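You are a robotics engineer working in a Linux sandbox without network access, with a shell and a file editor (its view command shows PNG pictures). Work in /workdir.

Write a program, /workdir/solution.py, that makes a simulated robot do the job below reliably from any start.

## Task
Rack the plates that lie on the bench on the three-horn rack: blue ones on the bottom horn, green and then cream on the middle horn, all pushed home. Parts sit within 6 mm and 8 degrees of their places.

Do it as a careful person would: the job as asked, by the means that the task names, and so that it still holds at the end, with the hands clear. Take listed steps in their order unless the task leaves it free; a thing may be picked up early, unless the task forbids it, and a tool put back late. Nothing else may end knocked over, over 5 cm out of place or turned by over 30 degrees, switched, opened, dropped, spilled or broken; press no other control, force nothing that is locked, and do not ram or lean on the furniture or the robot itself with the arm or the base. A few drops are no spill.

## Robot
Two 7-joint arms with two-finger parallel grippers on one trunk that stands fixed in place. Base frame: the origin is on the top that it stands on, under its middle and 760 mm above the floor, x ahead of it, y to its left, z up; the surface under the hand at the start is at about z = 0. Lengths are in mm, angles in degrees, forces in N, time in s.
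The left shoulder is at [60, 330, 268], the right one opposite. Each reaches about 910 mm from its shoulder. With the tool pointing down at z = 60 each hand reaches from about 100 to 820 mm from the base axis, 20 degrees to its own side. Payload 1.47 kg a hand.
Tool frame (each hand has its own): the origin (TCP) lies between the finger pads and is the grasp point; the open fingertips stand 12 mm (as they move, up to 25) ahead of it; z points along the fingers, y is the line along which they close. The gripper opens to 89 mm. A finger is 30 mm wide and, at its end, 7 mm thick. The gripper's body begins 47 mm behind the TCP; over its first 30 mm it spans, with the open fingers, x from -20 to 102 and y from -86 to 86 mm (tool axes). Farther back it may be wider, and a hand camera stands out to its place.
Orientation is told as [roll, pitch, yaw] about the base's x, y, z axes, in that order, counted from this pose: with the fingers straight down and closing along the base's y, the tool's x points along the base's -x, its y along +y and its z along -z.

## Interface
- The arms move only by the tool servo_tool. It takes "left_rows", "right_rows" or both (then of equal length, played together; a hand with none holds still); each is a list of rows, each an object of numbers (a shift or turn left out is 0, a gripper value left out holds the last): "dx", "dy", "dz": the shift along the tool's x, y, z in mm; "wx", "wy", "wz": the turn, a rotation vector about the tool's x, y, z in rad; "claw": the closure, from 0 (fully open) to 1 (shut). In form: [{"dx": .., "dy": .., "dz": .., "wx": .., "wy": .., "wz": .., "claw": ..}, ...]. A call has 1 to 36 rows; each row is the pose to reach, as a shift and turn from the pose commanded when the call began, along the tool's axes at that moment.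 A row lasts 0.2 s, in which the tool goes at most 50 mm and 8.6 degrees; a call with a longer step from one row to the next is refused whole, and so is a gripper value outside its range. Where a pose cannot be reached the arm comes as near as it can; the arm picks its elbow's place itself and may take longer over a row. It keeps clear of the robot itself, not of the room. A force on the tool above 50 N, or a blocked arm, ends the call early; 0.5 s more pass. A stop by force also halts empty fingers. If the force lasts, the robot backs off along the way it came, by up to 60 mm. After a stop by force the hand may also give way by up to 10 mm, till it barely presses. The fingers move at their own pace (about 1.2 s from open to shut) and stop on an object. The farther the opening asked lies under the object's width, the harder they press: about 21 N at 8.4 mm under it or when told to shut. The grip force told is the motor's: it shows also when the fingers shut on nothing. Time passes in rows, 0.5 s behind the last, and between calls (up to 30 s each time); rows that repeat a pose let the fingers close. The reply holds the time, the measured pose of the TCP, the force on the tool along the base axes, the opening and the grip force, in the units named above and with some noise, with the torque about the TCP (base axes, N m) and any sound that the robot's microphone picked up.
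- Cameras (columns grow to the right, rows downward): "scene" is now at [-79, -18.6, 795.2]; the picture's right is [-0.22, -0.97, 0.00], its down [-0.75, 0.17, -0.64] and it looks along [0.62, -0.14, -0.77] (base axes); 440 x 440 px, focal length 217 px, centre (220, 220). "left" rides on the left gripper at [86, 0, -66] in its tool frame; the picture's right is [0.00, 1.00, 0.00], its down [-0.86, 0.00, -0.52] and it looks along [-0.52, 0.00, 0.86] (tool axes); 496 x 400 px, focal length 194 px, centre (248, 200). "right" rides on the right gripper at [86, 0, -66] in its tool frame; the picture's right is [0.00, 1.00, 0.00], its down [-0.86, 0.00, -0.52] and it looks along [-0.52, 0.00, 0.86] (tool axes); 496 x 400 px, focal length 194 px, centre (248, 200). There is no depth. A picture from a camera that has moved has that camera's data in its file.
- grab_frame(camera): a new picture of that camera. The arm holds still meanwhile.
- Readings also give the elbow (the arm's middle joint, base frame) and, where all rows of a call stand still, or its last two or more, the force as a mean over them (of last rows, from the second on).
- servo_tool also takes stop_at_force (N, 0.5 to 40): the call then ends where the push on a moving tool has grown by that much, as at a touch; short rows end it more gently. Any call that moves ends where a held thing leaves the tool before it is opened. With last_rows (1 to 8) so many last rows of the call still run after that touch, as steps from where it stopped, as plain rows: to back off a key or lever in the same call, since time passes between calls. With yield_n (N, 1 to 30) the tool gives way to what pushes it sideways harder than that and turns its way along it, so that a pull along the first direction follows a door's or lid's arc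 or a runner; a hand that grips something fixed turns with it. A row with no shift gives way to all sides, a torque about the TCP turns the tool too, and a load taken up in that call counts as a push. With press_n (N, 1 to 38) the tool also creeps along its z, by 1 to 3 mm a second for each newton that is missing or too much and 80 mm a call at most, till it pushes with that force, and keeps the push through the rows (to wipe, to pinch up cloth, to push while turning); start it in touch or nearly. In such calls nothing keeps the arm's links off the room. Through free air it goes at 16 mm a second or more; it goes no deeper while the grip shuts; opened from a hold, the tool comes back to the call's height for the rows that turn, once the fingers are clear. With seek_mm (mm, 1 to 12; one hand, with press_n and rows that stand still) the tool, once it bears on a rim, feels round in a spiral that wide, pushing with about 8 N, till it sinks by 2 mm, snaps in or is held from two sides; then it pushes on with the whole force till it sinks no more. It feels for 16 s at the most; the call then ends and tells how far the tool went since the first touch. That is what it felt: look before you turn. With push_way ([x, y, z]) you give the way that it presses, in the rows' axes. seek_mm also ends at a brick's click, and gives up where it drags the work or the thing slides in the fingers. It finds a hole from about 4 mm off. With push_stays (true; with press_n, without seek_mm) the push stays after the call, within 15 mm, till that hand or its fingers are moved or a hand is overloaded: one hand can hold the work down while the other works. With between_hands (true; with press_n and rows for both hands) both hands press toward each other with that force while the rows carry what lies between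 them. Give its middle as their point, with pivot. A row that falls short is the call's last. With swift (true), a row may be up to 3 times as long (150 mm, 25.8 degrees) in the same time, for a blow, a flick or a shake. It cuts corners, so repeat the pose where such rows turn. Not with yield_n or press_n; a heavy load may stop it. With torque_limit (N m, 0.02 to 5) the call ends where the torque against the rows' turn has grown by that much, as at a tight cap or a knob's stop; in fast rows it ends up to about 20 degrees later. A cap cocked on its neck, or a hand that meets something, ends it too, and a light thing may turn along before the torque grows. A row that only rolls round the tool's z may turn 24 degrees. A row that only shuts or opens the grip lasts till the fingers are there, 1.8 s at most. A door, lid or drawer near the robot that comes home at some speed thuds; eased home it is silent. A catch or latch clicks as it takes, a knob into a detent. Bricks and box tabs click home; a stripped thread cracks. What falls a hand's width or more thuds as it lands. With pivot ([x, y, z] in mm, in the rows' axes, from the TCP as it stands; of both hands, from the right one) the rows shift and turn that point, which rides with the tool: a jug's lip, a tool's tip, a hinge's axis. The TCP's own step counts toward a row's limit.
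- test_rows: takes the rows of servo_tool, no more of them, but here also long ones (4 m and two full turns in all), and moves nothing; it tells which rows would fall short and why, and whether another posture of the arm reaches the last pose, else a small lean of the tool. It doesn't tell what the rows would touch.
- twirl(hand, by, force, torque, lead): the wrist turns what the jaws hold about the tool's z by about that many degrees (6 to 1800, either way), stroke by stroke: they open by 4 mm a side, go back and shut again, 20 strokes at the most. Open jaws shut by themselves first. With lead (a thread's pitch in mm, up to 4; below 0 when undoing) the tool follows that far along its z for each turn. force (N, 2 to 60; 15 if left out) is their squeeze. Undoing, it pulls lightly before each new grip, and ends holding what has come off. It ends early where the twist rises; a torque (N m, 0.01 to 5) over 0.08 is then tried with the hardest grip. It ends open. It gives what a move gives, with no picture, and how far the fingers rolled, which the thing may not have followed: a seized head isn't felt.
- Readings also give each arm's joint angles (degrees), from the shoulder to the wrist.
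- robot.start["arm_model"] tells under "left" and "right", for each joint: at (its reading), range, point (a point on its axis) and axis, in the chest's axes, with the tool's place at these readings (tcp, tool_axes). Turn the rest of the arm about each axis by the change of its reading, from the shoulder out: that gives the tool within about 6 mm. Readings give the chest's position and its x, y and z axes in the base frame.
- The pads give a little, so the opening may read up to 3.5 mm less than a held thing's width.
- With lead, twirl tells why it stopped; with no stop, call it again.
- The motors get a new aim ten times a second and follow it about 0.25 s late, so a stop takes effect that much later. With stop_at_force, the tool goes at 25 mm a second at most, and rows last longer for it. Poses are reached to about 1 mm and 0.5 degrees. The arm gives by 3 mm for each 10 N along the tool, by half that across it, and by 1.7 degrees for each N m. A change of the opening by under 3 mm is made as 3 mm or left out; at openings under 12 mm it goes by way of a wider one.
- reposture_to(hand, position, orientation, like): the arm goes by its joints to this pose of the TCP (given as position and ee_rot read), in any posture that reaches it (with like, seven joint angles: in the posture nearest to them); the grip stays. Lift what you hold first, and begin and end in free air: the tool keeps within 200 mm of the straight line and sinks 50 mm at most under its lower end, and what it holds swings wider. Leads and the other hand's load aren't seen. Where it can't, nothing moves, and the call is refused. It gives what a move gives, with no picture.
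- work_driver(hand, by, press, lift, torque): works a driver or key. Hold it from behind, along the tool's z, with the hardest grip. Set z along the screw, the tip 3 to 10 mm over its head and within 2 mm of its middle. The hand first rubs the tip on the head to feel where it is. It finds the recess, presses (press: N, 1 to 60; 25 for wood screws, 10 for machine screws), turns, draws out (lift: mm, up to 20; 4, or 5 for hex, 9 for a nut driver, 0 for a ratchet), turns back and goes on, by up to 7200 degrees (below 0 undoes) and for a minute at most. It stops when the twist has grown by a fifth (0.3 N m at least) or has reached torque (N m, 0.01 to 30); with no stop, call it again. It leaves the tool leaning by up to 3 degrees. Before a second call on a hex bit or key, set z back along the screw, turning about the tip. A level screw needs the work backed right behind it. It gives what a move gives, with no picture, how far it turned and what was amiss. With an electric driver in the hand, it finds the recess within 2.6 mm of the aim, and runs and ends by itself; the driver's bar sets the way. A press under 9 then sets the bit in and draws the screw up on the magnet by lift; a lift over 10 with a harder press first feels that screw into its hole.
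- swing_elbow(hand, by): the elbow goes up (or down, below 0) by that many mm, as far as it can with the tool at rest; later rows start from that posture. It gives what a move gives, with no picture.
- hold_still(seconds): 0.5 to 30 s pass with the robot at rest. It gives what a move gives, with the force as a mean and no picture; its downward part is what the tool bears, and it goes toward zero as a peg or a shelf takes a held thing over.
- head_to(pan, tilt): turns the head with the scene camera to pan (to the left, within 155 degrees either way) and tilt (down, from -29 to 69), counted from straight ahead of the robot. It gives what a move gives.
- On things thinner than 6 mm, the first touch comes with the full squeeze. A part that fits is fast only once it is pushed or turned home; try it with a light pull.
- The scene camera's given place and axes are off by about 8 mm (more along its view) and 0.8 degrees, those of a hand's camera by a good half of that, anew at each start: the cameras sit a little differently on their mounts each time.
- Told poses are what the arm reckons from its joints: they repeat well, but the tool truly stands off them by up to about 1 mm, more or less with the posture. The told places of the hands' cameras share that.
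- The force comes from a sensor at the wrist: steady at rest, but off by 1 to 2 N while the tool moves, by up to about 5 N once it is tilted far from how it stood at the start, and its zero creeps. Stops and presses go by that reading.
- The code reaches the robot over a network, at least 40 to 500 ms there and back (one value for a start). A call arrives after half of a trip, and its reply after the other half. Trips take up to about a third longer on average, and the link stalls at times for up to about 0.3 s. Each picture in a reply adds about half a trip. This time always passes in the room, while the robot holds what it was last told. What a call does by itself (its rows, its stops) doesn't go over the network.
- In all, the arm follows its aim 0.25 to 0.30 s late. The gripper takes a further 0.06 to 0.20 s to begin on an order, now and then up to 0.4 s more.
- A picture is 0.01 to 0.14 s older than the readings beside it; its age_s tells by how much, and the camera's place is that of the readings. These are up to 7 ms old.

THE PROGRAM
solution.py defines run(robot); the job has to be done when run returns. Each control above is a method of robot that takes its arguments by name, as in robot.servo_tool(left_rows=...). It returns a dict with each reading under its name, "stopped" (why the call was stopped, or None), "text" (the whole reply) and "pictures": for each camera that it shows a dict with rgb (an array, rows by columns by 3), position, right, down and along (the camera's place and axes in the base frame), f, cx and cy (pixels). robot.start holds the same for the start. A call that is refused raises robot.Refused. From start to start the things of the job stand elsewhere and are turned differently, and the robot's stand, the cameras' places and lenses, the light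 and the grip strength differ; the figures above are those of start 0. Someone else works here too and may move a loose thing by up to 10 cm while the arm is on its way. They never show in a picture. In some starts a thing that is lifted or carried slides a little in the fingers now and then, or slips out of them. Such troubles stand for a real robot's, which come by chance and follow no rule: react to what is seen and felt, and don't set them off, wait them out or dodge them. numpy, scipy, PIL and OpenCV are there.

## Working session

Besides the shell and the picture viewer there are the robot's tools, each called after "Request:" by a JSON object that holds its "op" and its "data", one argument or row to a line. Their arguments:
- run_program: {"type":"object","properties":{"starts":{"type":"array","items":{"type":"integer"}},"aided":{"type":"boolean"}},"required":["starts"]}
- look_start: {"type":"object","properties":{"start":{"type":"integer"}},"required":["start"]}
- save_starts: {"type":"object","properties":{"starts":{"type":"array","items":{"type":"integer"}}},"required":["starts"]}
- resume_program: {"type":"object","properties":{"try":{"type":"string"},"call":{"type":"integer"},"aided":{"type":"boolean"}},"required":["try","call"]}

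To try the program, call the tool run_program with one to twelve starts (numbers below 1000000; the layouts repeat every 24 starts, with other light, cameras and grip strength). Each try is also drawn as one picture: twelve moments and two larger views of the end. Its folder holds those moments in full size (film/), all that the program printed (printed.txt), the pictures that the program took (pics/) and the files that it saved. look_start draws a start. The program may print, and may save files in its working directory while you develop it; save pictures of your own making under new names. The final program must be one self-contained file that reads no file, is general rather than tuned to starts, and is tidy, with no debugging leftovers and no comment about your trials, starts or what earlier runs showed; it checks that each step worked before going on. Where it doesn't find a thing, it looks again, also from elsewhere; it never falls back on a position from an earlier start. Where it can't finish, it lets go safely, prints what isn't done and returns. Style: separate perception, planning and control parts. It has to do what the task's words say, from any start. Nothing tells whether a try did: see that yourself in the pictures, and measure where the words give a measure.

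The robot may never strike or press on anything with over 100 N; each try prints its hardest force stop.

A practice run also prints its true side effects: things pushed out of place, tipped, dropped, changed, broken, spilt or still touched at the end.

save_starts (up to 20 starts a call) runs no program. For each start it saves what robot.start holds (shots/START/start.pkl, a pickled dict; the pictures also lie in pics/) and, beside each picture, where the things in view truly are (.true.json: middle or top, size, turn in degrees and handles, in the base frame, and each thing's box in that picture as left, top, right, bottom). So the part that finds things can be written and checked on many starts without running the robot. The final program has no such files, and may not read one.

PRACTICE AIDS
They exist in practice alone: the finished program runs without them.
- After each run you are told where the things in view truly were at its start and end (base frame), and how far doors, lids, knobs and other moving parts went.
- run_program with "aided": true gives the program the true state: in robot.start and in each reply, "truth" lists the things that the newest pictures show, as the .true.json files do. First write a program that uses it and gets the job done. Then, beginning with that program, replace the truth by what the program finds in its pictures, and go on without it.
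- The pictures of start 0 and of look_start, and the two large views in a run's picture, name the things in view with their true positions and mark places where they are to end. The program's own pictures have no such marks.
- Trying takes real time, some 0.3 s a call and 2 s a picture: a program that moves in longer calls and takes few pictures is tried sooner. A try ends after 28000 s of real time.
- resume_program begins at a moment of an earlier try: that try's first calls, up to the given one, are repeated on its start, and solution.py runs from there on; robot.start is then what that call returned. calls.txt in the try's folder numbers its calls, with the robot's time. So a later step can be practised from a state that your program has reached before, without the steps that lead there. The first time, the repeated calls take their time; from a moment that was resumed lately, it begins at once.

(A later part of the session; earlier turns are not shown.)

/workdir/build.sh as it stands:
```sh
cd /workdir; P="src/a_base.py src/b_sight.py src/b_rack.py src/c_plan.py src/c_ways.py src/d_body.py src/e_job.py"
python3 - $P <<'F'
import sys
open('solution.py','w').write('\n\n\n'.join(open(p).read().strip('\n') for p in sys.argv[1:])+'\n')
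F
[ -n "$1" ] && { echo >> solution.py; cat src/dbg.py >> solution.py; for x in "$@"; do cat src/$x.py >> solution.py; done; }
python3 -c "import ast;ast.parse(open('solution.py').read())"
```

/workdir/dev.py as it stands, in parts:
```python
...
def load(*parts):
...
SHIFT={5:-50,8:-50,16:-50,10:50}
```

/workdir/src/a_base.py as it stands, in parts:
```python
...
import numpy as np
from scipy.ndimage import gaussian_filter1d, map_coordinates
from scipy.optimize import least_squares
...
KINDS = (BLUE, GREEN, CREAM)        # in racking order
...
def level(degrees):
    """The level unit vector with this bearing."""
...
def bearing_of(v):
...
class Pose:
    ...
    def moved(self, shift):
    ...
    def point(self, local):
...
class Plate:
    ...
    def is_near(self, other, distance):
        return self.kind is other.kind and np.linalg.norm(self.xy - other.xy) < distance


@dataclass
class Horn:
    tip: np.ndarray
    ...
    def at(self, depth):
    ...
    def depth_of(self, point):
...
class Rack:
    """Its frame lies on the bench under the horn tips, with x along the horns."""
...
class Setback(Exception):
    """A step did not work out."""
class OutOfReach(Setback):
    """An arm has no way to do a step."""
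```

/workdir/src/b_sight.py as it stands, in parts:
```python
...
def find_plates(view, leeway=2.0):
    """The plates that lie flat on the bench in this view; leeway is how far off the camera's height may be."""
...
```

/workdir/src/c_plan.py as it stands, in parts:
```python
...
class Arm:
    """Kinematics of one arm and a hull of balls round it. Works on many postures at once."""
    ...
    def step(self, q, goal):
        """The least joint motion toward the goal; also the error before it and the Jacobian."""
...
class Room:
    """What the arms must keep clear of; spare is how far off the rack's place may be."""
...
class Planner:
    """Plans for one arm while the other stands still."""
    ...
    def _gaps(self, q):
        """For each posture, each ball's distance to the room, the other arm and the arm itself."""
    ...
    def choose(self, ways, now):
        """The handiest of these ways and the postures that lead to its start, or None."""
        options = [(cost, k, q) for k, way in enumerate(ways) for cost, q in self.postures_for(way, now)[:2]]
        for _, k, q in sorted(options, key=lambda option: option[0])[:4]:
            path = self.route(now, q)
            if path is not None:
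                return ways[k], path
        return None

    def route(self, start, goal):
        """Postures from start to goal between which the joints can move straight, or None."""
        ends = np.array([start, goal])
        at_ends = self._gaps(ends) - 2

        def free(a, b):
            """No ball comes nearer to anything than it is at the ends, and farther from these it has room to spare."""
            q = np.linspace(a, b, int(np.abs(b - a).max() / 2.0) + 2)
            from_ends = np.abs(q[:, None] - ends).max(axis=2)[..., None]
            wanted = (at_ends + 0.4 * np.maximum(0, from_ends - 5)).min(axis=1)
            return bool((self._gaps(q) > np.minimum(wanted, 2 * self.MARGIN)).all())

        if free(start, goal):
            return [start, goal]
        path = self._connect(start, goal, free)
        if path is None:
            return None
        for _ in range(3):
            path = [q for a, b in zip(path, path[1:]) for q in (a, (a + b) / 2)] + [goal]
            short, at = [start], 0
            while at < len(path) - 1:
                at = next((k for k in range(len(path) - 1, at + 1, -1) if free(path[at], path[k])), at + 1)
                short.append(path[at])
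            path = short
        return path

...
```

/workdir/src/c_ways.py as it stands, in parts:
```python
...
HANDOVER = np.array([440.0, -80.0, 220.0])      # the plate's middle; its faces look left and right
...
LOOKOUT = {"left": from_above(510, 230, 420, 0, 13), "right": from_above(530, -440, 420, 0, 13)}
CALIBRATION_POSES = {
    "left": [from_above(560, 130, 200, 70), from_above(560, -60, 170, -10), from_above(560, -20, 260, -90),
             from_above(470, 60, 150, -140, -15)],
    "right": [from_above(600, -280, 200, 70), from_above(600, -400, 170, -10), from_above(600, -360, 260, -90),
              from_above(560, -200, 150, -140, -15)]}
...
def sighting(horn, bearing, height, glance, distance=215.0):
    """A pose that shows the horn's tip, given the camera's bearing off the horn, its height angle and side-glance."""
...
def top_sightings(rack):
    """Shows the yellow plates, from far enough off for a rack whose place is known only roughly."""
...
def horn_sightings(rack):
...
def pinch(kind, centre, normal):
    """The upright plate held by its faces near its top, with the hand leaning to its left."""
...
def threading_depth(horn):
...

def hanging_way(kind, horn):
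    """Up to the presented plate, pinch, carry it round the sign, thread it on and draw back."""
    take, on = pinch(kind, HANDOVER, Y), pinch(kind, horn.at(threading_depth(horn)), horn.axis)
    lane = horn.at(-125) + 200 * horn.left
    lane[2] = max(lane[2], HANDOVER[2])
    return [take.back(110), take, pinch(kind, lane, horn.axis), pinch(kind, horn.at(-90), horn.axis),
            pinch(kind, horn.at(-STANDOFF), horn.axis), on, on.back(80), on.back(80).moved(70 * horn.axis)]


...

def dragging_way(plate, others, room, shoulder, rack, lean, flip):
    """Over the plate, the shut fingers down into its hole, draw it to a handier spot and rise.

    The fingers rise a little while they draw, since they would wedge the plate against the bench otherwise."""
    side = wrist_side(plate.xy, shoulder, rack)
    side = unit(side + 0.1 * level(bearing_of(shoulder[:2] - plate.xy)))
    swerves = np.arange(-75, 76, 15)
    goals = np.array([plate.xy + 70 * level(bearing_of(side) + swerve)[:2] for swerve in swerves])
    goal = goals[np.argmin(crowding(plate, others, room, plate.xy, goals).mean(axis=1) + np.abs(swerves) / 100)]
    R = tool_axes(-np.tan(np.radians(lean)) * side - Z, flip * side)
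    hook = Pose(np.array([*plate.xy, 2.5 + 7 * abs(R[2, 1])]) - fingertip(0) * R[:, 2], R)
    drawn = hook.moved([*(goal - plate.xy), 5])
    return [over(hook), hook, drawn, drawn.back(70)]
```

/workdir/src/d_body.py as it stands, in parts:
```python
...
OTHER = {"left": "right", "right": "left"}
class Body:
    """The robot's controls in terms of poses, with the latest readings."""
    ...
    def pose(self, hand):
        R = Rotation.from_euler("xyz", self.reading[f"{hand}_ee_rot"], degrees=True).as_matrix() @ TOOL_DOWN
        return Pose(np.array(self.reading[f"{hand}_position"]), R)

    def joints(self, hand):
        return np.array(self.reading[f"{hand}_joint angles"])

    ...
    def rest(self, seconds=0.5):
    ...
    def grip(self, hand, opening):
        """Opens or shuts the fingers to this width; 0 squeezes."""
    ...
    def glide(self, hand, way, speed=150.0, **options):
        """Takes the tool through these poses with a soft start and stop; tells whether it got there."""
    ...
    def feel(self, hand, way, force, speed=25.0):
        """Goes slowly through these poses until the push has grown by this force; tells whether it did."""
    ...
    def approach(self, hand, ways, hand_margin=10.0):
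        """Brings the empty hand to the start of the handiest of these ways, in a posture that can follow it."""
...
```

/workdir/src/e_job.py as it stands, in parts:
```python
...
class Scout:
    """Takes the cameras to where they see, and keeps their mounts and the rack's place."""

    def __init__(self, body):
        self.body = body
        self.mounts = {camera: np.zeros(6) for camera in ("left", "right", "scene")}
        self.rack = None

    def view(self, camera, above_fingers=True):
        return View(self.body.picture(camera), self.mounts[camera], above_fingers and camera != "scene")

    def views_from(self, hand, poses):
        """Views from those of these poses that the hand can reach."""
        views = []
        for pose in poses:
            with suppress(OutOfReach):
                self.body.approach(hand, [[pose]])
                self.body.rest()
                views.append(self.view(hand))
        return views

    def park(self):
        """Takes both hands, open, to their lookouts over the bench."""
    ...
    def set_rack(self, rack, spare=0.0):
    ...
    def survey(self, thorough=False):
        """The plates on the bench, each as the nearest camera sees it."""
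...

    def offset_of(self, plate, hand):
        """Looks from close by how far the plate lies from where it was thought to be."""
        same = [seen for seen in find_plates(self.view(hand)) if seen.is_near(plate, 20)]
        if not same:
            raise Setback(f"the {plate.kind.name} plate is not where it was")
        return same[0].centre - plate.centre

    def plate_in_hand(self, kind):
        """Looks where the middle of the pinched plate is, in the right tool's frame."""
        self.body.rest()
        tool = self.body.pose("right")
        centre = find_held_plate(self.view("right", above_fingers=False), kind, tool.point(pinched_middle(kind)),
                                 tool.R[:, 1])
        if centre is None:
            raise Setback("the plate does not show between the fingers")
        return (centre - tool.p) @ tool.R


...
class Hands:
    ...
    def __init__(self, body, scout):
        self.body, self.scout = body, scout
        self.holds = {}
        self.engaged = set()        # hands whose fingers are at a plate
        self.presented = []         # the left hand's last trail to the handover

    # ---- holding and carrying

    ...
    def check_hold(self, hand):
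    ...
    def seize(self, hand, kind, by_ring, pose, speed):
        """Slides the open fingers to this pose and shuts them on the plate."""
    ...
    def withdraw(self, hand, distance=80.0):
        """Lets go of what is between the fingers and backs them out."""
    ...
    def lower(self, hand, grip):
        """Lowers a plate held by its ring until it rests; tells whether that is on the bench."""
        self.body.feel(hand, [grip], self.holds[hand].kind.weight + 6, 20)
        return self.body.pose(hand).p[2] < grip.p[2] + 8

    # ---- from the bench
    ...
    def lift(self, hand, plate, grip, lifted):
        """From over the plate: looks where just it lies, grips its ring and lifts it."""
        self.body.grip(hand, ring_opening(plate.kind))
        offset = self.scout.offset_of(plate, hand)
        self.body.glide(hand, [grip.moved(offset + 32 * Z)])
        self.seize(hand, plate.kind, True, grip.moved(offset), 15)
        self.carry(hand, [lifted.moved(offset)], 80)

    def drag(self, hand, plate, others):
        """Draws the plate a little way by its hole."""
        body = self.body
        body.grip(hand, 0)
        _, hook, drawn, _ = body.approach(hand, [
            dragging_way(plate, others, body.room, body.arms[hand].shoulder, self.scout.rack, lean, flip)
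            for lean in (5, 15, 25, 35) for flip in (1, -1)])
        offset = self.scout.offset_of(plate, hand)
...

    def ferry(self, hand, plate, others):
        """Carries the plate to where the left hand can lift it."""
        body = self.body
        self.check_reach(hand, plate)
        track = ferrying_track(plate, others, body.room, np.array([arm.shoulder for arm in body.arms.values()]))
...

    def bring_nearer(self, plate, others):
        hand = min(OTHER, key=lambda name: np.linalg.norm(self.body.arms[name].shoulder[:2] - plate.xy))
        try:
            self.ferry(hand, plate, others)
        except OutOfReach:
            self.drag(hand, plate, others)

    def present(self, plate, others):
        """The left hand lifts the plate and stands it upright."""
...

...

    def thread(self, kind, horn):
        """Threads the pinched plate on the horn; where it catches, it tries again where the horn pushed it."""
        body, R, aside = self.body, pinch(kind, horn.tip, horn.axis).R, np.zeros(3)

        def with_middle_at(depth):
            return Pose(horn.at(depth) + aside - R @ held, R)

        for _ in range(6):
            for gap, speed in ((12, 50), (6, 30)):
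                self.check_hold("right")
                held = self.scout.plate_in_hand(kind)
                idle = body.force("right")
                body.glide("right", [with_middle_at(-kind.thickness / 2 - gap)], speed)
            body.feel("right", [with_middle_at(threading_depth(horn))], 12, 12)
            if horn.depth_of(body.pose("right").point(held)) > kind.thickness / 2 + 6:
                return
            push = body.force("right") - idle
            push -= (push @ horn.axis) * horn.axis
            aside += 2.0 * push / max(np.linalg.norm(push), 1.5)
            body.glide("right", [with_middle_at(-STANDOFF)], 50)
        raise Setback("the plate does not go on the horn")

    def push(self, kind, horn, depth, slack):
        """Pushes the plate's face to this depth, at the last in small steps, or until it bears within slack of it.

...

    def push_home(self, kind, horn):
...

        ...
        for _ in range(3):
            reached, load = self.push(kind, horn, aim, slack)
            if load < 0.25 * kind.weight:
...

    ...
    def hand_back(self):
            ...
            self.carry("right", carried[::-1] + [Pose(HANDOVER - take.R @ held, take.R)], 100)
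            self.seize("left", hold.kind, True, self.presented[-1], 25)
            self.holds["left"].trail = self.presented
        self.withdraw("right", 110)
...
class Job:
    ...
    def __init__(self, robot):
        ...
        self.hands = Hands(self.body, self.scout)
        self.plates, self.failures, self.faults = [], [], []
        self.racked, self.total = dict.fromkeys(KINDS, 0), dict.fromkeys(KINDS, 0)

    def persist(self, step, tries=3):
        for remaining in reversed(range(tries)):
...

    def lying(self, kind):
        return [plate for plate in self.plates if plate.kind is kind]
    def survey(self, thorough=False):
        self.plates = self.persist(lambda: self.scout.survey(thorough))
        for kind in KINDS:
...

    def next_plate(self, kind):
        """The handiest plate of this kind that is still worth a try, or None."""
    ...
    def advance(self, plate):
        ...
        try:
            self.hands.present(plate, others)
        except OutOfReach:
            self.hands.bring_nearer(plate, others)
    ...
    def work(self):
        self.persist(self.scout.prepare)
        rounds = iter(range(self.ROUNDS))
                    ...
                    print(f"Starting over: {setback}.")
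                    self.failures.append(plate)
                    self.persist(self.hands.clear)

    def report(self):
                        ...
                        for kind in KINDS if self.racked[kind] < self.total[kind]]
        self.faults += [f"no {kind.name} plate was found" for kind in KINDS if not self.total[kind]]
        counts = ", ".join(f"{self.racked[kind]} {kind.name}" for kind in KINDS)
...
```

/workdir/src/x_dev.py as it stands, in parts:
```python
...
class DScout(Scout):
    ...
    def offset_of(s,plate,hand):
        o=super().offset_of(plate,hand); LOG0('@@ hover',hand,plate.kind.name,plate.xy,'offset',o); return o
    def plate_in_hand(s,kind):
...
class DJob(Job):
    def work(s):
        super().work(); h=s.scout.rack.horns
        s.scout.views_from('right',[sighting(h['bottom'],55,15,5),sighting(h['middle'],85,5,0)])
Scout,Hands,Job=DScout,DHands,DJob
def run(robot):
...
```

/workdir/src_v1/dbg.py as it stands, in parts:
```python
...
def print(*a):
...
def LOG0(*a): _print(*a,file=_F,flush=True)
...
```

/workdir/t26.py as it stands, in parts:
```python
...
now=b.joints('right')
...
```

View /workdir/runs/034_start104/pics/000_scene.png

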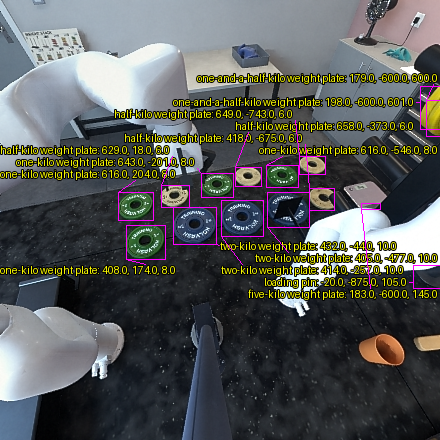

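```bash
cd /workdir && cat > t25.py <<'F'
from dev import *
import os
m=load('a_base','b_sight','b_rack','c_plan','c_ways','d_body','e_job')
class R: pass
for s in sorted(map(int,os.listdir('shots')),key=lambda s:(s%24,s)):
    if not os.path.exists(f'shots/{s}/start.pkl'): continue
    r=R(); r.start=pickle.load(open(f'shots/{s}/start.pkl','rb'))
    b=m.Body(r); x=376.5+SHIFT.get(s%24,0)
    room=m.Room(m.Rack(np.array([x,-600])),0)
    pl=m.Planner(b.arms['right'],room,b.arms['left'],b.joints('left'),89,b.rng,10)
    g=pl._gaps(b.joints('right')[None])[0]
    print(s%24,s,b.pose('right').p.round(),b.joints('right').round().astype(int),round(g.min(),1),int(g.argmin()),'L',b.pose('left').p.round(),b.joints('left').round().astype(int))
F
python3 t25.py
```

```text
0 0 [ 325. -367.  441.] [-55 -42  24 112  17 107 149] 66.5 0 L [320. -28. 390.] [  52   -6    2   97    0   89 -126]
0 1008 [ 339. -422.  473.] [-56 -32  22 101  12 108 146] 65.0 0 L [320.  22. 486.] [  44   -6    5   80    1  106 -130]
0 1032 [ 411. -413.  421.] [-65 -27  36 104  16  98 150] 57.1 0 L [319. -28. 390.] [  50   -6    4   97    0   89 -126]
1 1 [ 441. -494.  436.] [-86 -16  51  92  12  98 146] 38.0 15 L [319. -23. 442.] [  51   -4    3   86    0   98 -126]
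1 1009 [ 281. -273.  438.] [  60  -48  -20  116  -16  110 -139] -6.1 9 L [318. -35. 390.] [  51   -5    4   96    0   89 -126]
1 1033 [ 272. -282.  432.] [  59  -51  -20  118  -16  110 -139] -0.5 9 L [319. -27. 390.] [  50   -6    4   97    0   89 -126]
2 2 [ 280. -273.  427.] [  60  -50  -21  119  -16  108 -139] -6.6 9 L [320. -26. 390.] [  52   -6    2   97    0   89 -126]
2 1010 [ 269. -284.  493.] [  62  -45  -20  104  -16  118 -139] -7.5 9 L [320. -13. 497.] [  43    0   10   71    0  109 -127]
2 1034 [ 370. -402.  480.] [-64 -30  31  96  16 109 148] 57.8 0 L [320.  -3. 443.] [  43   -7    8   89    1   98 -129]
3 3 [ 280. -274.  422.] [  60  -50  -21  120  -17  108 -139] -6.7 9 L [391.  -4. 390.] [  39    0    6   90    0   90 -135]
3 1011 [ 278. -276.  457.] [  60  -47  -20  112  -16  112 -140] -3.2 9 L [319. -32. 390.] [  50   -5    4   96    0   89 -126]
3 1035 [ 260. -292.  499.] [  59  -45  -18  103  -15  120 -141] 5.9 9 L [320.   9. 452.] [  43   -8    7   88    1  100 -130]
4 4 [ 290. -264.  446.] [  61  -46  -21  113  -16  110 -139] -8.6 9 L [391.   4. 417.] [  39    0    6   86    0   94 -136]
4 1012 [ 277. -277.  519.] [  62  -40  -20   96  -15  121 -141] -1.3 9 L [391. -12. 390.] [  42    1    4   89    0   90 -134]
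4 1036 [ 297. -255.  441.] [  44  -41  -14  114   -9  105 -149] 47.3 9 L [320.  15. 518.] [  47   -1    3   69    0  113 -130]
5 5 [ 372. -448.  494.] [-63 -23  28  91  11 109 147] 48.2 0 L [318. -37. 390.] [  48   -5    6   95    1   89 -126]
5 1013 [ 329. -448.  463.] [-56 -31  19 104  10 106 143] 53.9 0 L [392.  -8. 390.] [  41    1    4   90    0   90 -134]
5 1037 [ 425. -508.  418.] [-77 -16  41  98  11  95 144] 37.6 0 L [320. -13. 494.] [  55    0   -2   72    0  108 -127]
6 6 [ 282. -272.  474.] [  60  -44  -20  107  -15  114 -141] -2.4 9 L [319. -32. 390.] [  50   -5    4   96    0   89 -126]
6 1014 [ 345. -434.  452.] [-59 -32  23 106  13 104 144] 60.3 16 L [319. -30. 390.] [  50   -6    4   96    0   89 -126]
6 1038 [ 294. -259.  517.] [  66  -37  -22   95  -15  119 -140] -2.9 9 L [320.   7. 500.] [  40   -2   10   74    0  109 -129]
7 7 [ 282. -272.  422.] [  60  -50  -21  120  -17  108 -139] -7.2 9 L [320. -14. 482.] [  37   -1   16   76    0  106 -127]
7 1015 [ 281. -272.  429.] [  60  -49  -21  118  -16  108 -139] -7.4 9 L [391. -20. 420.] [  42    4    5   81    0   96 -133]
7 1039 [ 390. -418.  420.] [-63 -30  32 107  16  98 148] 58.2 0 L [320.  -2. 503.] [  47   -1    5   71    0  110 -128]
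8 8 [ 410. -397.  461.] [-68 -26  39  96  16 104 152] 44.3 0 L [392.   3. 390.] [  38   -1    7   92    0   90 -136]
8 104 [  98. -845.  440.] [-134   31   80   62  -32  109  113] 16.8 0 L [319. -33. 390.] [  48   -5    6   96    1   89 -126]
8 1016 [ 365. -480.  413.] [-61 -28  24 110  11  96 142] 42.1 16 L [319. -26. 390.] [  49   -6    4   97    0   89 -126]
9 9 [ 376. -448.  432.] [-63 -28  28 105  13 100 145] 44.4 16 L [391.  25. 427.] [  38   -2    4   86    0   96 -138]
9 1017 [ 409. -430.  422.] [-67 -26  36 104  15  98 148] 54.6 0 L [319. -30. 389.] [  50   -6    4   97    0   89 -126]
10 10 [ 299. -252.  445.] [  66  -44  -23  112  -17  109 -137] 17.6 9 L [320. -16. 469.] [  37   -2   15   79    1  103 -127]
10 1018 [ 371. -394.  467.] [-64 -31  32 100  16 107 149] 74.4 26 L [320.  -1. 474.] [  36   -4   14   80    1  104 -129]
11 11 [ 335. -391.  506.] [-54 -31  22  94  12 114 151] 67.6 0 L [320.  -8. 438.] [  36   -6   14   89    2   97 -129]
11 1019 [ 385. -474.  455.] [-61 -22  27  98  10 102 146] 39.2 16 L [320.  18. 485.] [  38   -6   11   81    1  106 -131]
12 12 [ 421. -500.  421.] [-76 -18  40  98  12  96 144] 23.7 15 L [320. -13. 501.] [  44    1   10   69    0  110 -127]
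12 1020 [ 278. -276.  488.] [  61  -43  -20  104  -15  116 -141] -1.5 9 L [392. -13. 412.] [  42    2    4   84    0   94 -134]
13 13 [ 373. -438.  413.] [-60 -30  27 110  14  97 146] 43.8 16 L [320. -10. 488.] [  37   -1   16   74    0  107 -128]
13 1021 [ 292. -262.  476.] [  45  -38  -14  106   -9  111 -149] 47.1 9 L [463.  13. 488.] [  37   22    2   43   -1  115 -141]
14 14 [ 406. -462.  504.] [-82 -18  45  81  13 111 146] 42.5 0 L [319. -27. 390.] [  48   -6    5   97    1   89 -126]
14 1022 [ 412. -462.  474.] [-80 -20  43  89  14 106 145] 44.0 0 L [390. -29. 390.] [  43    3    4   86    0   90 -132]
15 15 [ 388. -495.  456.] [-62 -19  26  96   8 101 145] 28.3 16 L [320.   5. 486.] [  48   -4    3   78    0  106 -129]
15 1023 [ 441. -482.  445.] [-84 -16  50  90  12 100 147] 41.5 0 L [320. -12. 477.] [  49   -2    4   78    0  104 -127]
16 16 [ 409. -517.  455.] [-72 -14  35  91   8 101 144] 41.4 0 L [320.  -6. 446.] [  50   -6    2   87    0   99 -128]
16 1000 [ 332. -427.  429.] [-51 -36  19 113  11 101 146] 57.1 0 L [320. -17. 492.] [  44    0    9   72    0  108 -127]
16 1024 [ 362. -441.  495.] [-63 -25  27  92  12 110 146] 47.9 0 L [317. -48. 390.] [  44   -3   12   94    1   89 -125]
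17 17 [ 292. -261.  446.] [  44  -41  -14  114   -9  107 -149] 48.9 9 L [320.  21. 502.] [  45   -5    5   76    0  109 -130]
17 1001 [ 292. -260.  451.] [  44  -41  -14  112   -9  107 -149] 49.4 9 L [462.  16. 491.] [  34   22    8   42   -4  116 -140]
17 1025 [ 291. -262.  439.] [  44  -42  -14  115  -10  106 -149] 48.5 9 L [319. -33. 390.] [  49   -5    5   96    0   89 -126]
18 18 [ 276. -278.  464.] [  61  -47  -20  110  -16  114 -139] -7.3 9 L [318. -32. 390.] [  50   -5    4   96    0   89 -126]
18 1002 [ 372. -477.  466.] [-62 -22  25  97  10 104 144] 35.4 23 L [320. -12. 445.] [  36   -5   15   87    1   98 -128]
18 1026 [ 256. -296.  491.] [  59  -47  -18  105  -15  120 -141] 7.5 9 L [392.  -0. 437.] [  41    2    4   80    0   98 -135]
19 19 [ 332. -386.  477.] [-55 -35  23 102  14 110 149] 66.2 0 L [319. -27. 390.] [  52   -6    2   97    0   89 -126]
19 1003 [ 278. -276.  489.] [  61  -43  -20  104  -15  116 -141] -1.4 9 L [392. -11. 419.] [  42    2    4   82    0   95 -134]
19 1027 [ 325. -405.  415.] [-48 -39  19 117  12 100 148] 66.8 16 L [320.  23. 469.] [  40   -8    8   86    1  103 -131]
20 20 [ 263. -805.  390.] [ 56 -44 -80  75 -46 107 142] 9.0 13 L [320. -18. 458.] [  52   -3    1   82    0  101 -127]
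20 1004 [ 324. -400.  442.] [-55 -39  22 111  14 105 146] 66.4 0 L [320. -23. 498.] [  50    2    4   68    0  109 -126]
20 1028 [ 262. -292.  487.] [  59  -47  -18  106  -15  118 -141] 4.1 9 L [391. -25. 390.] [  41    3    7   87    0   90 -133]
21 21 [ 367. -446.  518.] [-71 -22  33  84  13 114 145] 46.4 23 L [320.   7. 479.] [  44   -5    7   80    1  105 -129]
21 1005 [ 408. -502.  437.] [-73 -18  36  97  11  98 143] 27.1 15 L [320. -19. 446.] [  36   -4   16   85    1   99 -128]
21 1029 [ 280. -274.  440.] [  60  -48  -20  116  -16  110 -139] -5.6 9 L [319.  15. 482.] [  38   -6   11   81    1  105 -131]
22 22 [ 290. -263.  503.] [  64  -39  -21   99  -15  117 -140] -4.8 9 L [392.   6. 426.] [  33    0   11   84    0   96 -136]
22 1006 [ 357. -366.  430.] [-59 -39  30 110  19 104 149] 62.0 0 L [391.  -0. 418.] [  41    1    4   85    0   95 -135]
22 1030 [ 387. -404.  454.] [-64 -29  33 100  16 104 149] 57.6 0 L [391. -22. 423.] [  44    4    4   79    0   96 -133]
23 23 [ 283. -271.  420.] [  60  -50  -21  120  -17  107 -139] -7.6 9 L [320. -25. 390.] [  57   -6   -3   97    0   89 -126]
23 1007 [ 285. -270.  416.] [  56  -49  -20  121  -15  106 -141] 5.6 9 L [321.   3. 481.] [  36   -4   14   79    1  105 -129]
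23 1031 [ 386. -449.  478.] [-63 -22  30  93  11 106 148] 58.9 0 L [320. -15. 460.] [  36   -3   16   82    1  101 -128]
```

```bash
cd /workdir && cat >> t26.py <<'F'
for q1 in range(-170,10,10):
    q=now.copy(); q[0]=q1; print(q1,pl._gaps(q[None])[0][:3])
F
python3 t26.py | tail -18
```

```text
-170 [ 18.36  96.39 150.58]
-160 [ 12.27  85.4  146.97]
-150 [  7.89  77.65 140.49]
-140 [  5.27  73.93 134.87]
-130 [  4.15  65.89 128.59]
-120 [  4.2   60.13 120.14]
-110 [  5.95  58.89 113.32]
-100 [  9.67  62.35 108.23]
-90 [ 15.23  70.04 100.53]
-80 [22.18 81.08 94.72]
-70 [29.96 94.45 91.2 ]
-60 [ 37.98 100.39  90.25]
-50 [ 45.78 103.62  91.94]
-40 [ 53.36 108.22  96.13]
-30 [ 60.59 113.88 102.52]
-20 [ 67.33 120.14 110.67]
-10 [ 73.45 126.5  113.39]
0 [ 78.86 132.46 115.56]
```

```bash
cd /workdir && cp -r src src_v2 && python3 - <<'F'
p='src/c_plan.py'; s=open(p).read()
old=s[s.index("        for _, k, q in sorted(options, key=lambda option: option[0])[:4]:"):s.index("        if free(start, goal):")]
new='''        for margin in (2 * self.MARGIN, self.MARGIN / 2):
            for _, k, q in sorted(options, key=lambda option: option[0])[:4]:
                path = self.route(now, q, margin)
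                if path is not None:
                    return ways[k], path
        return None

    def route(self, start, goal, margin):
        """Postures from start to goal between which the joints can move straight, or None."""
        ends = np.array([start, goal])
        at_ends = self._gaps(ends) - 2

        def free(a, b):
            """No ball comes nearer to anything than it is at the ends, and farther from these it keeps the margin.

            The first ball is left out, since the shoulder only turns on the spot."""
            q = np.linspace(a, b, int(np.abs(b - a).max() / 2.0) + 2)
            from_ends = np.abs(q[:, None] - ends).max(axis=2)[..., None]
            wanted = (at_ends + 0.4 * np.maximum(0, from_ends - 5)).min(axis=1)
            return bool((self._gaps(q) > np.minimum(wanted, margin))[:, 1:].all())

'''
s=s.replace(old,new); open(p,'w').write(s)
F
cat > t27.py <<'F'
from dev import *
import os,sys
from scipy.spatial.transform import Rotation
m=load('a_base','b_sight','b_rack','c_plan','c_ways','d_body','e_job')
class Fake:
    class Refused(Exception): pass
    def __init__(s,start,x):
        s.start=start; s.state=dict(start); s.arms={h:m.Arm(start,h) for h in m.OTHER}; s.true=m.Room(m.Rack(np.array([x,-600]))); s.worst=(1e9,); s.hops=0
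    def reposture_to(s,hand,position,orientation,like):
        a=np.array(s.state[hand+'_joint angles']); o=m.OTHER[hand]
        pl=m.Planner(s.arms[hand],s.true,s.arms[o],np.array(s.state[o+'_joint angles']),89,None,10)
        g=pl._gaps(np.linspace(a,like,30))[:,1:]; g0=g[0] if s.hops_of.get(hand,0)==0 else np.full(g.shape[1],99)
        s.hops_of[hand]=1; s.hops+=1
        g=np.where(g<np.minimum(g0-0.5,99),g,99)
        s.worst=min(s.worst,(round(g.min(),1),hand,int(g.min(0).argmin())+1,s.hops))
        r={hand+'_joint angles':like,hand+'_position':position,hand+'_ee_rot':orientation,'stopped':None}; s.state.update(r); return r
    hops_of={}
    def hold_still(s,seconds): return {}
rng=np.random.default_rng(int(sys.argv[1]))
for s in (list(map(int,sys.argv[2:])) or sorted(map(int,os.listdir('shots')))):
    x=376.5+SHIFT.get(s%24,0)
    r=Fake(pickle.load(open(f'shots/{s}/start.pkl','rb')),x); r.hops_of={}
    b=m.Body(r); sc=m.Scout(b); sc.view=lambda *a,**k:1
    off=rng.normal(0,[6,8]); t=time.time()
    sc.set_rack(m.Rack(np.array([x,-600])+off),12)
    try:
        sc.park(); h=r.hops
        n=[len(sc.views_from(hand,m.CALIBRATION_POSES[hand]+[m.LOOKOUT[hand]])) for hand in m.OTHER]
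        n.append(len(sc.views_from('right',m.top_sightings(sc.rack))))
        sc.set_rack(m.Rack(np.array([x,-600])+off/4),4)
        n.append(len(sc.views_from('right',m.horn_sightings(sc.rack))))
        print(s,off,h,n,r.worst,round(time.time()-t,1),flush=True)
    except m.Setback as e: print(s,off,'FAIL',e,flush=True)
F
python3 t27.py 0 104 104 104 104 104 104 20 20 20 20 20
```

```text
104 [ 0.75 -1.06] 10 [5, 5, 1, 5] (np.float64(36.6), 'right', 18, 9) 2.3
104 [3.84 0.84] 11 [5, 5, 1, 5] (np.float64(42.7), 'right', 9, 33) 2.0
104 [-3.21  2.89] 11 [5, 5, 1, 5] (np.float64(30.2), 'right', 11, 9) 2.2
104 [7.82 7.58] 10 [5, 5, 1, 5] (np.float64(37.7), 'right', 13, 5) 1.9
104 [ -4.22 -10.12] 11 [5, 5, 1, 5] (np.float64(34.3), 'right', 9, 22) 2.0
104 [-3.74  0.33] 11 [5, 5, 1, 5] (np.float64(41.8), 'right', 9, 32) 2.1
20 [-13.95  -1.75] 8 [5, 5, 1, 5] (np.float64(41.0), 'right', 9, 29) 1.2
20 [-7.48 -5.86] 8 [5, 5, 1, 5] (np.float64(35.7), 'right', 9, 19) 1.1
20 [-3.27 -2.53] 8 [5, 5, 1, 5] (np.float64(39.8), 'right', 9, 29) 1.1
20 [2.47 8.34] 8 [5, 5, 1, 5] (np.float64(44.6), 'right', 26, 39) 1.4
20 [-0.77 10.93] 8 [5, 5, 1, 5] (np.float64(43.9), 'right', 26, 42) 1.4
```

```bash
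cd /workdir && cat > t28.py <<'F'
import numpy as np
from scipy.ndimage import gaussian_filter
class Aim:
    PLAY = 1.5
    STEP = 0.25
    OFFSETS = np.stack(np.meshgrid(*[np.arange(-7, 7.1, STEP)] * 2), axis=-1)
    def __init__(self):
        self.prior = (1 + np.sum((self.OFFSETS - [0, -1.1]) ** 2, axis=-1) / 3) ** -2.5
        self.belief = self.prior.copy()
    def best(self):
        chance = gaussian_filter(self.belief, 0.9 / self.STEP)
        return self.OFFSETS[np.unravel_index(chance.argmax(), chance.shape)]
    def learn(self, offset, passed):
        chance = 0.9 / (1 + np.exp((np.linalg.norm(self.OFFSETS - offset, axis=-1) - self.PLAY) / 0.3))
        self.belief *= chance if passed else 1 - chance
        if passed:
            self.belief = gaussian_filter(self.belief / self.belief.max(), 0.5 / self.STEP) + 0.05 * self.prior
rng=np.random.default_rng(0)
a=Aim()
for i in range(20): o=a.best(); print(o.tolist(),end=' '); a.learn(o,False)
print()
for r in (0,1,1.5,2,3,4,5):
    N=[]
    for _ in range(100):
        ang=rng.uniform(0,7); c=np.array([0,-1.1])+r*np.array([np.cos(ang),np.sin(ang)]); a=Aim(); n=[]
        for plate in range(8):
            cc=c+rng.normal(0,.4,2)
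            for k in range(1,61):
                o=a.best(); ok=np.linalg.norm(o+rng.normal(0,.5,2)-cc)<1.5; a.learn(o,ok)
                if ok: break
            n.append(k)
        N.append(n)
    N=np.array(N); print(r,'first',N[:,0].mean(),np.percentile(N[:,0],95),'later',N[:,1:].mean().round(2),np.percentile(N[:,1:],99),N[:,1:].max())
F
python3 t28.py
```

```text
[0.0, -1.0] [0.0, -1.75] [0.0, 0.25] [-1.75, -1.5] [2.0, -1.25] [0.25, -3.25] [-1.75, 0.5] [1.75, 0.75] [-2.0, -3.25] [2.25, -3.0] [-0.25, 2.0] [-3.25, -0.75] [3.5, -0.5] [0.0, -4.75] [-2.75, 2.0] [2.0, 2.25] [0.75, -1.0] [-3.75, -3.0] [2.5, -4.5] [4.25, -2.5] 
0 first 1.07 2.0 later 1.15 3.0 9
1 first 1.61 4.049999999999997 later 1.5 6.0 9
1.5 first 3.13 6.34999999999998 later 1.67 8.0 16
2 first 4.25 8.0 later 1.85 10.0 24
3 first 9.08 18.49999999999997 later 1.72 9.0 15
4 first 14.73 25.249999999999986 later 1.77 8.009999999999991 23
5 first 24.4 60.0 later 1.91 10.0 23
```

```bash
cd /workdir && python3 - <<'F'
def sub(p,old,new):
    s=open(p).read(); assert s.count(old)==1,(p,old,s.count(old)); open(p,'w').write(s.replace(old,new))
def between(p,a,b,new):
    s=open(p).read(); i=s.index(a); j=s.index(b,i); open(p,'w').write(s[:i]+new+s[j:])
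sub('src/a_base.py','import gaussian_filter1d, map','import gaussian_filter, gaussian_filter1d, map')
sub('src/a_base.py','''        return self.kind is other.kind and np.linalg.norm(self.xy - other.xy) < distance
''','''        return self.kind is other.kind and np.linalg.norm(self.xy - other.xy) < distance

    def overlaps(self, other):
        return np.linalg.norm(self.xy - other.xy) < self.kind.radius + other.kind.radius - 10
''')
sub('src/c_ways.py','''def hanging_way(kind, horn):''','''class Aim:
    """A belief about where across a horn, to its left and up, a plate's hole passes over the tip."""

    PLAY = 1.5              # between the hole and the horn
    LIKELIEST = (0.0, -1.1)
    STEP = 0.25
    OFFSETS = np.stack(np.meshgrid(*[np.arange(-7, 7.1, STEP)] * 2), axis=-1)

    def __init__(self):
        self.prior = (1 + np.sum((self.OFFSETS - self.LIKELIEST) ** 2, axis=-1) / 3) ** -2.5
        self.belief = self.prior

    def best(self):
        chance = gaussian_filter(self.belief, 0.9 / self.STEP)
        return self.OFFSETS[np.unravel_index(chance.argmax(), chance.shape)]

    def learn(self, offset, passed):
        """Takes in how an attempt went. The next plate will sit a little differently in the fingers."""
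        chance = 0.9 / (1 + np.exp((np.linalg.norm(self.OFFSETS - offset, axis=-1) - self.PLAY) / 0.3))
        self.belief = self.belief * (chance if passed else 1 - chance)
        if passed:
            self.belief = gaussian_filter(self.belief / self.belief.max(), 0.5 / self.STEP) + 0.05 * self.prior


def hanging_way(kind, horn):''')
E='src/e_job.py'
between(E,'    def thread(self, kind, horn):','    def push(self','''    def thread(self, kind, horn):
        """Threads the pinched plate on the horn; where it catches on the tip, it tries again a little aside."""
        body, aim, R = self.body, self.aims[kind.horn], pinch(kind, horn.tip, horn.axis).R

        def with_middle_at(depth):
            return Pose(horn.at(depth) + offset @ [horn.left, horn.up] - R @ held, R)

        offset, held = aim.best(), self.scout.plate_in_hand(kind)
        for _ in range(24):
            body.glide("right", [with_middle_at(-kind.thickness / 2 - 12)], 50)
            self.check_hold("right")
            held = self.scout.plate_in_hand(kind)
            body.glide("right", [with_middle_at(-kind.thickness / 2 - 6)], 30)
            body.feel("right", [with_middle_at(threading_depth(horn))], 10, 12)
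            self.check_hold("right")
            depth = horn.depth_of(body.pose("right").point(held))
            aim.learn(offset, passed=depth > 0)
            if depth > kind.thickness / 2 + 6:
                return
            body.glide("right", [with_middle_at(-kind.thickness / 2 - 6)], 30)
            offset = aim.best()
        raise Setback("the plate does not go on the horn")

''')
sub(E,'''        self.presented = []         # the left hand's last trail to the handover
''','''        self.presented = []         # the left hand's last trail to the handover
        self.aims = {kind.horn: Aim() for kind in KINDS}
''')
sub(E,'''        self.body.feel(hand, [grip], self.holds[hand].kind.weight + 6, 20)
        return self.body.pose(hand).p[2] < grip.p[2] + 8
''','''        blocked = self.body.feel(hand, [grip], self.holds[hand].kind.weight + 14, 20)
        return self.body.pose(hand).p[2] < grip.p[2] + (8 if blocked else 12)
''')
sub(E,'''        """Looks from close by how far the plate lies from where it was thought to be."""
''','''        """Looks from close by how far the plate lies from where it was thought to be; None if it is not flat."""
''')
sub(E,'''        return same[0].centre - plate.centre
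''','''        return same[0].centre - plate.centre if same[0].lift > -7 else None
''')
sub(E,'''        offset = self.scout.offset_of(plate, hand)
        self.body.glide(hand, [grip''','''        offset = self.scout.offset_of(plate, hand)
        if offset is None:
            raise Setback(f"the {plate.kind.name} plate does not lie flat")
        self.body.glide(hand, [grip''')
F
grep -n "lift" src/b_sight.py src/a_base.py | head -20; cat moved.py | head -20; python3 - <<'F'
import glob,re,numpy as np
z=[]
for f in glob.glob('/workdir/runs/03[01]_*/calls.log'):
    for l in open(f):
        if l.startswith('@@ hover'): z.append(np.array(re.findall(r'\[(.*?)\]',l)[-1].split(),float))
z=np.array(z); print(len(z),np.percentile(z,[0,1,2,5,50,95,99,100],axis=0).round(1))
F
```

```text
src/b_sight.py:100:        shift = robust_fit(lambda v: np.r_[trace.misses(v), np.full(20, (plate.lift + v[2]) / leeway / 4)], np.zeros(3),
src/b_sight.py:102:        plate = Plate(plate.kind, plate.xy + shift[:2], plate.lift + shift[2])
src/b_sight.py:149:    traces = [(k, np.r_[plates[k].xy - plate.xy, -plate.lift], trace_plate(view, plate, 3)) for k, plate, view in sightings]
src/a_base.py:3:A plate that lies flat is lifted with one finger in its hole and one on its rim. The left hand
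src/a_base.py:31:    reach: float        # how far from its shoulder an arm can lift it
src/a_base.py:168:    """A plate that lies on the bench; xy is its middle, lift how much higher it seems to lie."""
src/a_base.py:171:    lift: float = 0.0
src/a_base.py:175:        return np.array([*self.xy, self.kind.thickness / 2 + self.lift])
import sys,glob,re,ast,numpy as np
from dev import truth
for d in sorted(sum((glob.glob(f'runs/{p}*') for p in sys.argv[1:]),[])):
    L=[ast.literal_eval(l[l.index('['):]) for l in open(d+'/calls.log') if l.startswith('@@ survey')]
    s=int(d.split('start')[1]); prev=[(n[0],*xy) for n,xy in truth(s)]; out=[]
    for i,cur in enumerate(L):
        near=lambda a,B:[b for b in B if a[0]==b[0] and np.hypot(a[1]-b[1],a[2]-b[2])<8]
        gone=[a for a in prev if not near(a,cur)]; new=[a for a in cur if not near(a,prev)]
        if len(gone)>1 or len(new)>len(gone) or (i==0 and gone): out.append((i,gone,new))
        prev=cur
    print(d,len(L),out)
330 [[ -2.5 -13.1 -26.4]
 [ -1.5  -4.3  -2.7]
 [ -1.4  -3.8  -1.8]
 [ -0.9  -3.1  -1.3]
 [  0.3  -0.5   0.3]
 [  2.    0.9   2.3]
 [  3.2   1.2   3. ]
 [  3.8   1.4   3.4]]
```

```bash
cd /workdir && python3 - <<'F'
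def sub(p,old,new):
    s=open(p).read(); assert s.count(old)==1,(p,old,s.count(old)); open(p,'w').write(s.replace(old,new))
def between(p,a,b,new):
    s=open(p).read(); i=s.index(a); j=s.index(b,i); open(p,'w').write(s[:i]+new+s[j:])
E='src/e_job.py'
between(E,'    def offset_of(self','    def plate_in_hand','''    def offset_of(self, plate, hand):
        """Looks from close by how far the plate lies from where it was thought to be, and whether it lies flat."""
        same = [seen for seen in find_plates(self.view(hand)) if seen.is_near(plate, 20)]
        if not same:
            raise Setback(f"the {plate.kind.name} plate is not where it was")
        seen = same[0]
        if seen.lift < -self.HEIGHT_NOISE:
            return np.zeros(3), False
        return np.r_[seen.xy - plate.xy, seen.lift if seen.lift > self.HEIGHT_NOISE else 0.0], True

''')
sub(E,'''    """Takes the cameras to where they see, and keeps their mounts and the rack's place."""
''','''    """Takes the cameras to where they see, and keeps their mounts and the rack's place."""

    HEIGHT_NOISE = 7.0      # a plate that seems to lie higher lies on another; one that seems lower is misread
''')
sub(E,'''        offset = self.scout.offset_of(plate, hand)
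        if offset is None:
''','''        offset, flat = self.scout.offset_of(plate, hand)
        if not flat:
''')
between(E,'    def drag(self','    def ferry(self','''    def nearest(self, plate):
        return min(OTHER, key=lambda hand: np.linalg.norm(self.body.arms[hand].shoulder[:2] - plate.xy))

    def drag(self, plate, others, swerve):
        """Draws the plate a little way by its hole, at most swerve degrees off the handiest way."""
        body, hand = self.body, self.nearest(plate)
        body.grip(hand, 0)
        _, hook, drawn, _ = body.approach(hand, [
            dragging_way(plate, others, body.room, body.arms[hand].shoulder, self.scout.rack, swerve, lean, flip)
            for lean in (5, 15, 25, 35) for flip in (1, -1)])
        offset, _ = self.scout.offset_of(plate, hand)
        body.glide(hand, [hook.moved(offset + 42 * Z)])
        self.engaged.add(hand)
        if body.feel(hand, [hook.moved(offset)], 5.5, 15):
            offset[2] = body.pose(hand).p[2] - hook.p[2]
        body.feel(hand, [drawn.moved(offset)], plate.kind.weight + 15, 15)
        self.withdraw(hand, 70)

''')
sub(E,'''    def ferry(self, hand, plate, others):
        """Carries the plate to where the left hand can lift it."""
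        body = self.body
''','''    def ferry(self, plate, others):
        """Carries the plate to where the left hand can lift it."""
        body, hand = self.body, self.nearest(plate)
''')
between(E,'    def bring_nearer(self','    def present(self','''    def bring_nearer(self, plate, others):
        try:
            self.ferry(plate, others)
        except OutOfReach:
            self.drag(plate, others, swerve=75)

''')
sub(E,'reached, load = self.push(kind, horn, aim, slack)','reached, load = persist(lambda: self.push(kind, horn, aim, slack))')
sub(E,'''            self.seize("left", hold.kind, True, self.presented[-1], 25)
''','''            self.body.rest()
            sag = self.body.pose("right").point(held) - HANDOVER
            self.seize("left", hold.kind, True, self.presented[-1].moved(sag), 25)
''')
between(E,'    def persist(self','    def lying(self','')
sub(E,'self.plates = self.persist(','self.plates = persist(')
sub(E,'self.persist(self.scout.prepare)','persist(self.scout.prepare)')
sub(E,'self.persist(self.hands.clear)','persist(self.hands.clear)')
between(E,'    def next_plate(self','        try:\n            self.hands.present','''    def tries_at(self, plate):
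        return sum(plate.is_near(tried, 25) for tried in self.tried)

    def next_plate(self, kind):
        """The handiest plate of this kind that is still worth a try, or None."""
        self.survey()
        if not self.lying(kind):
            self.survey(thorough=True)
        shoulder = self.body.arms["left"].shoulder[:2]
        return min((plate for plate in self.lying(kind) if self.tries_at(plate) < self.TRIES), default=None,
                   key=lambda plate: (self.tries_at(plate), np.linalg.norm(plate.xy - shoulder)))

    def advance(self, plate):
        """Racks the plate, or first draws it free or brings it nearer if the left hand cannot lift it where it lies."""
        kind, horn = plate.kind, self.scout.rack.horns[plate.kind.horn]
        others = [other for other in self.plates if other is not plate]
        if self.tries_at(plate) == (0 if any(map(plate.overlaps, others)) else 2):
            self.hands.drag(plate, others, swerve=180)
            self.tried.append(plate)
            return
''')
sub(E,'self.plates, self.failures, self.faults','self.plates, self.tried, self.faults')
sub(E,'self.failures.append(plate)','self.tried.append(plate)')
sub(E,'plate was found"','plate was racked"')
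sub('src/a_base.py','''    """An arm has no way to do a step."""
''','''    """An arm has no way to do a step."""


def persist(step, tries=3):
    for remaining in reversed(range(tries)):
        try:
            return step()
        except Setback as setback:
            if not remaining:
                raise
            print(f"Trying again: {setback}.")
''')
W='src/c_ways.py'
sub(W,'def dragging_way(plate, others, room, shoulder, rack, lean, flip):','def dragging_way(plate, others, room, shoulder, rack, swerve, lean, flip):')
sub(W,'''    swerves = np.arange(-75, 76, 15)
    goals = np.array([plate.xy + 70 * level(bearing_of(side) + swerve)[:2] for swerve in swerves])
''','''    swerves = np.arange(-swerve, swerve + 1, 15)
    goals = np.array([plate.xy + 70 * level(bearing)[:2] for bearing in bearing_of(side) + swerves])
''')
sub('src/x_dev.py',"LOG0('@@ hover',hand,plate.kind.name,plate.xy,'offset',o)","LOG0('@@ hover',hand,plate.kind.name,plate.xy,o[1],'offset',o[0])")
sub('src/x_dev.py',"Scout,Hands,Job=DScout,DHands,DJob","""class DAim(Aim):
    def learn(s,offset,passed):
        LOG0('@@ aim',offset.tolist(),bool(passed)); super().learn(offset,passed)
Scout,Hands,Job,Aim=DScout,DHands,DJob,DAim""")
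sub('src/x_dev.py',"sighting(h['middle'],85,5,0)])","sighting(h['middle'],85,5,0)]); s.scout.park()")
F
cat >> ana.py <<'F'
    print('  aims',''.join('+' if 'True' in l else '-' for l in L if l.startswith('@@ aim')))
F
sh build.sh x_dev
```

```text
(no output)
```

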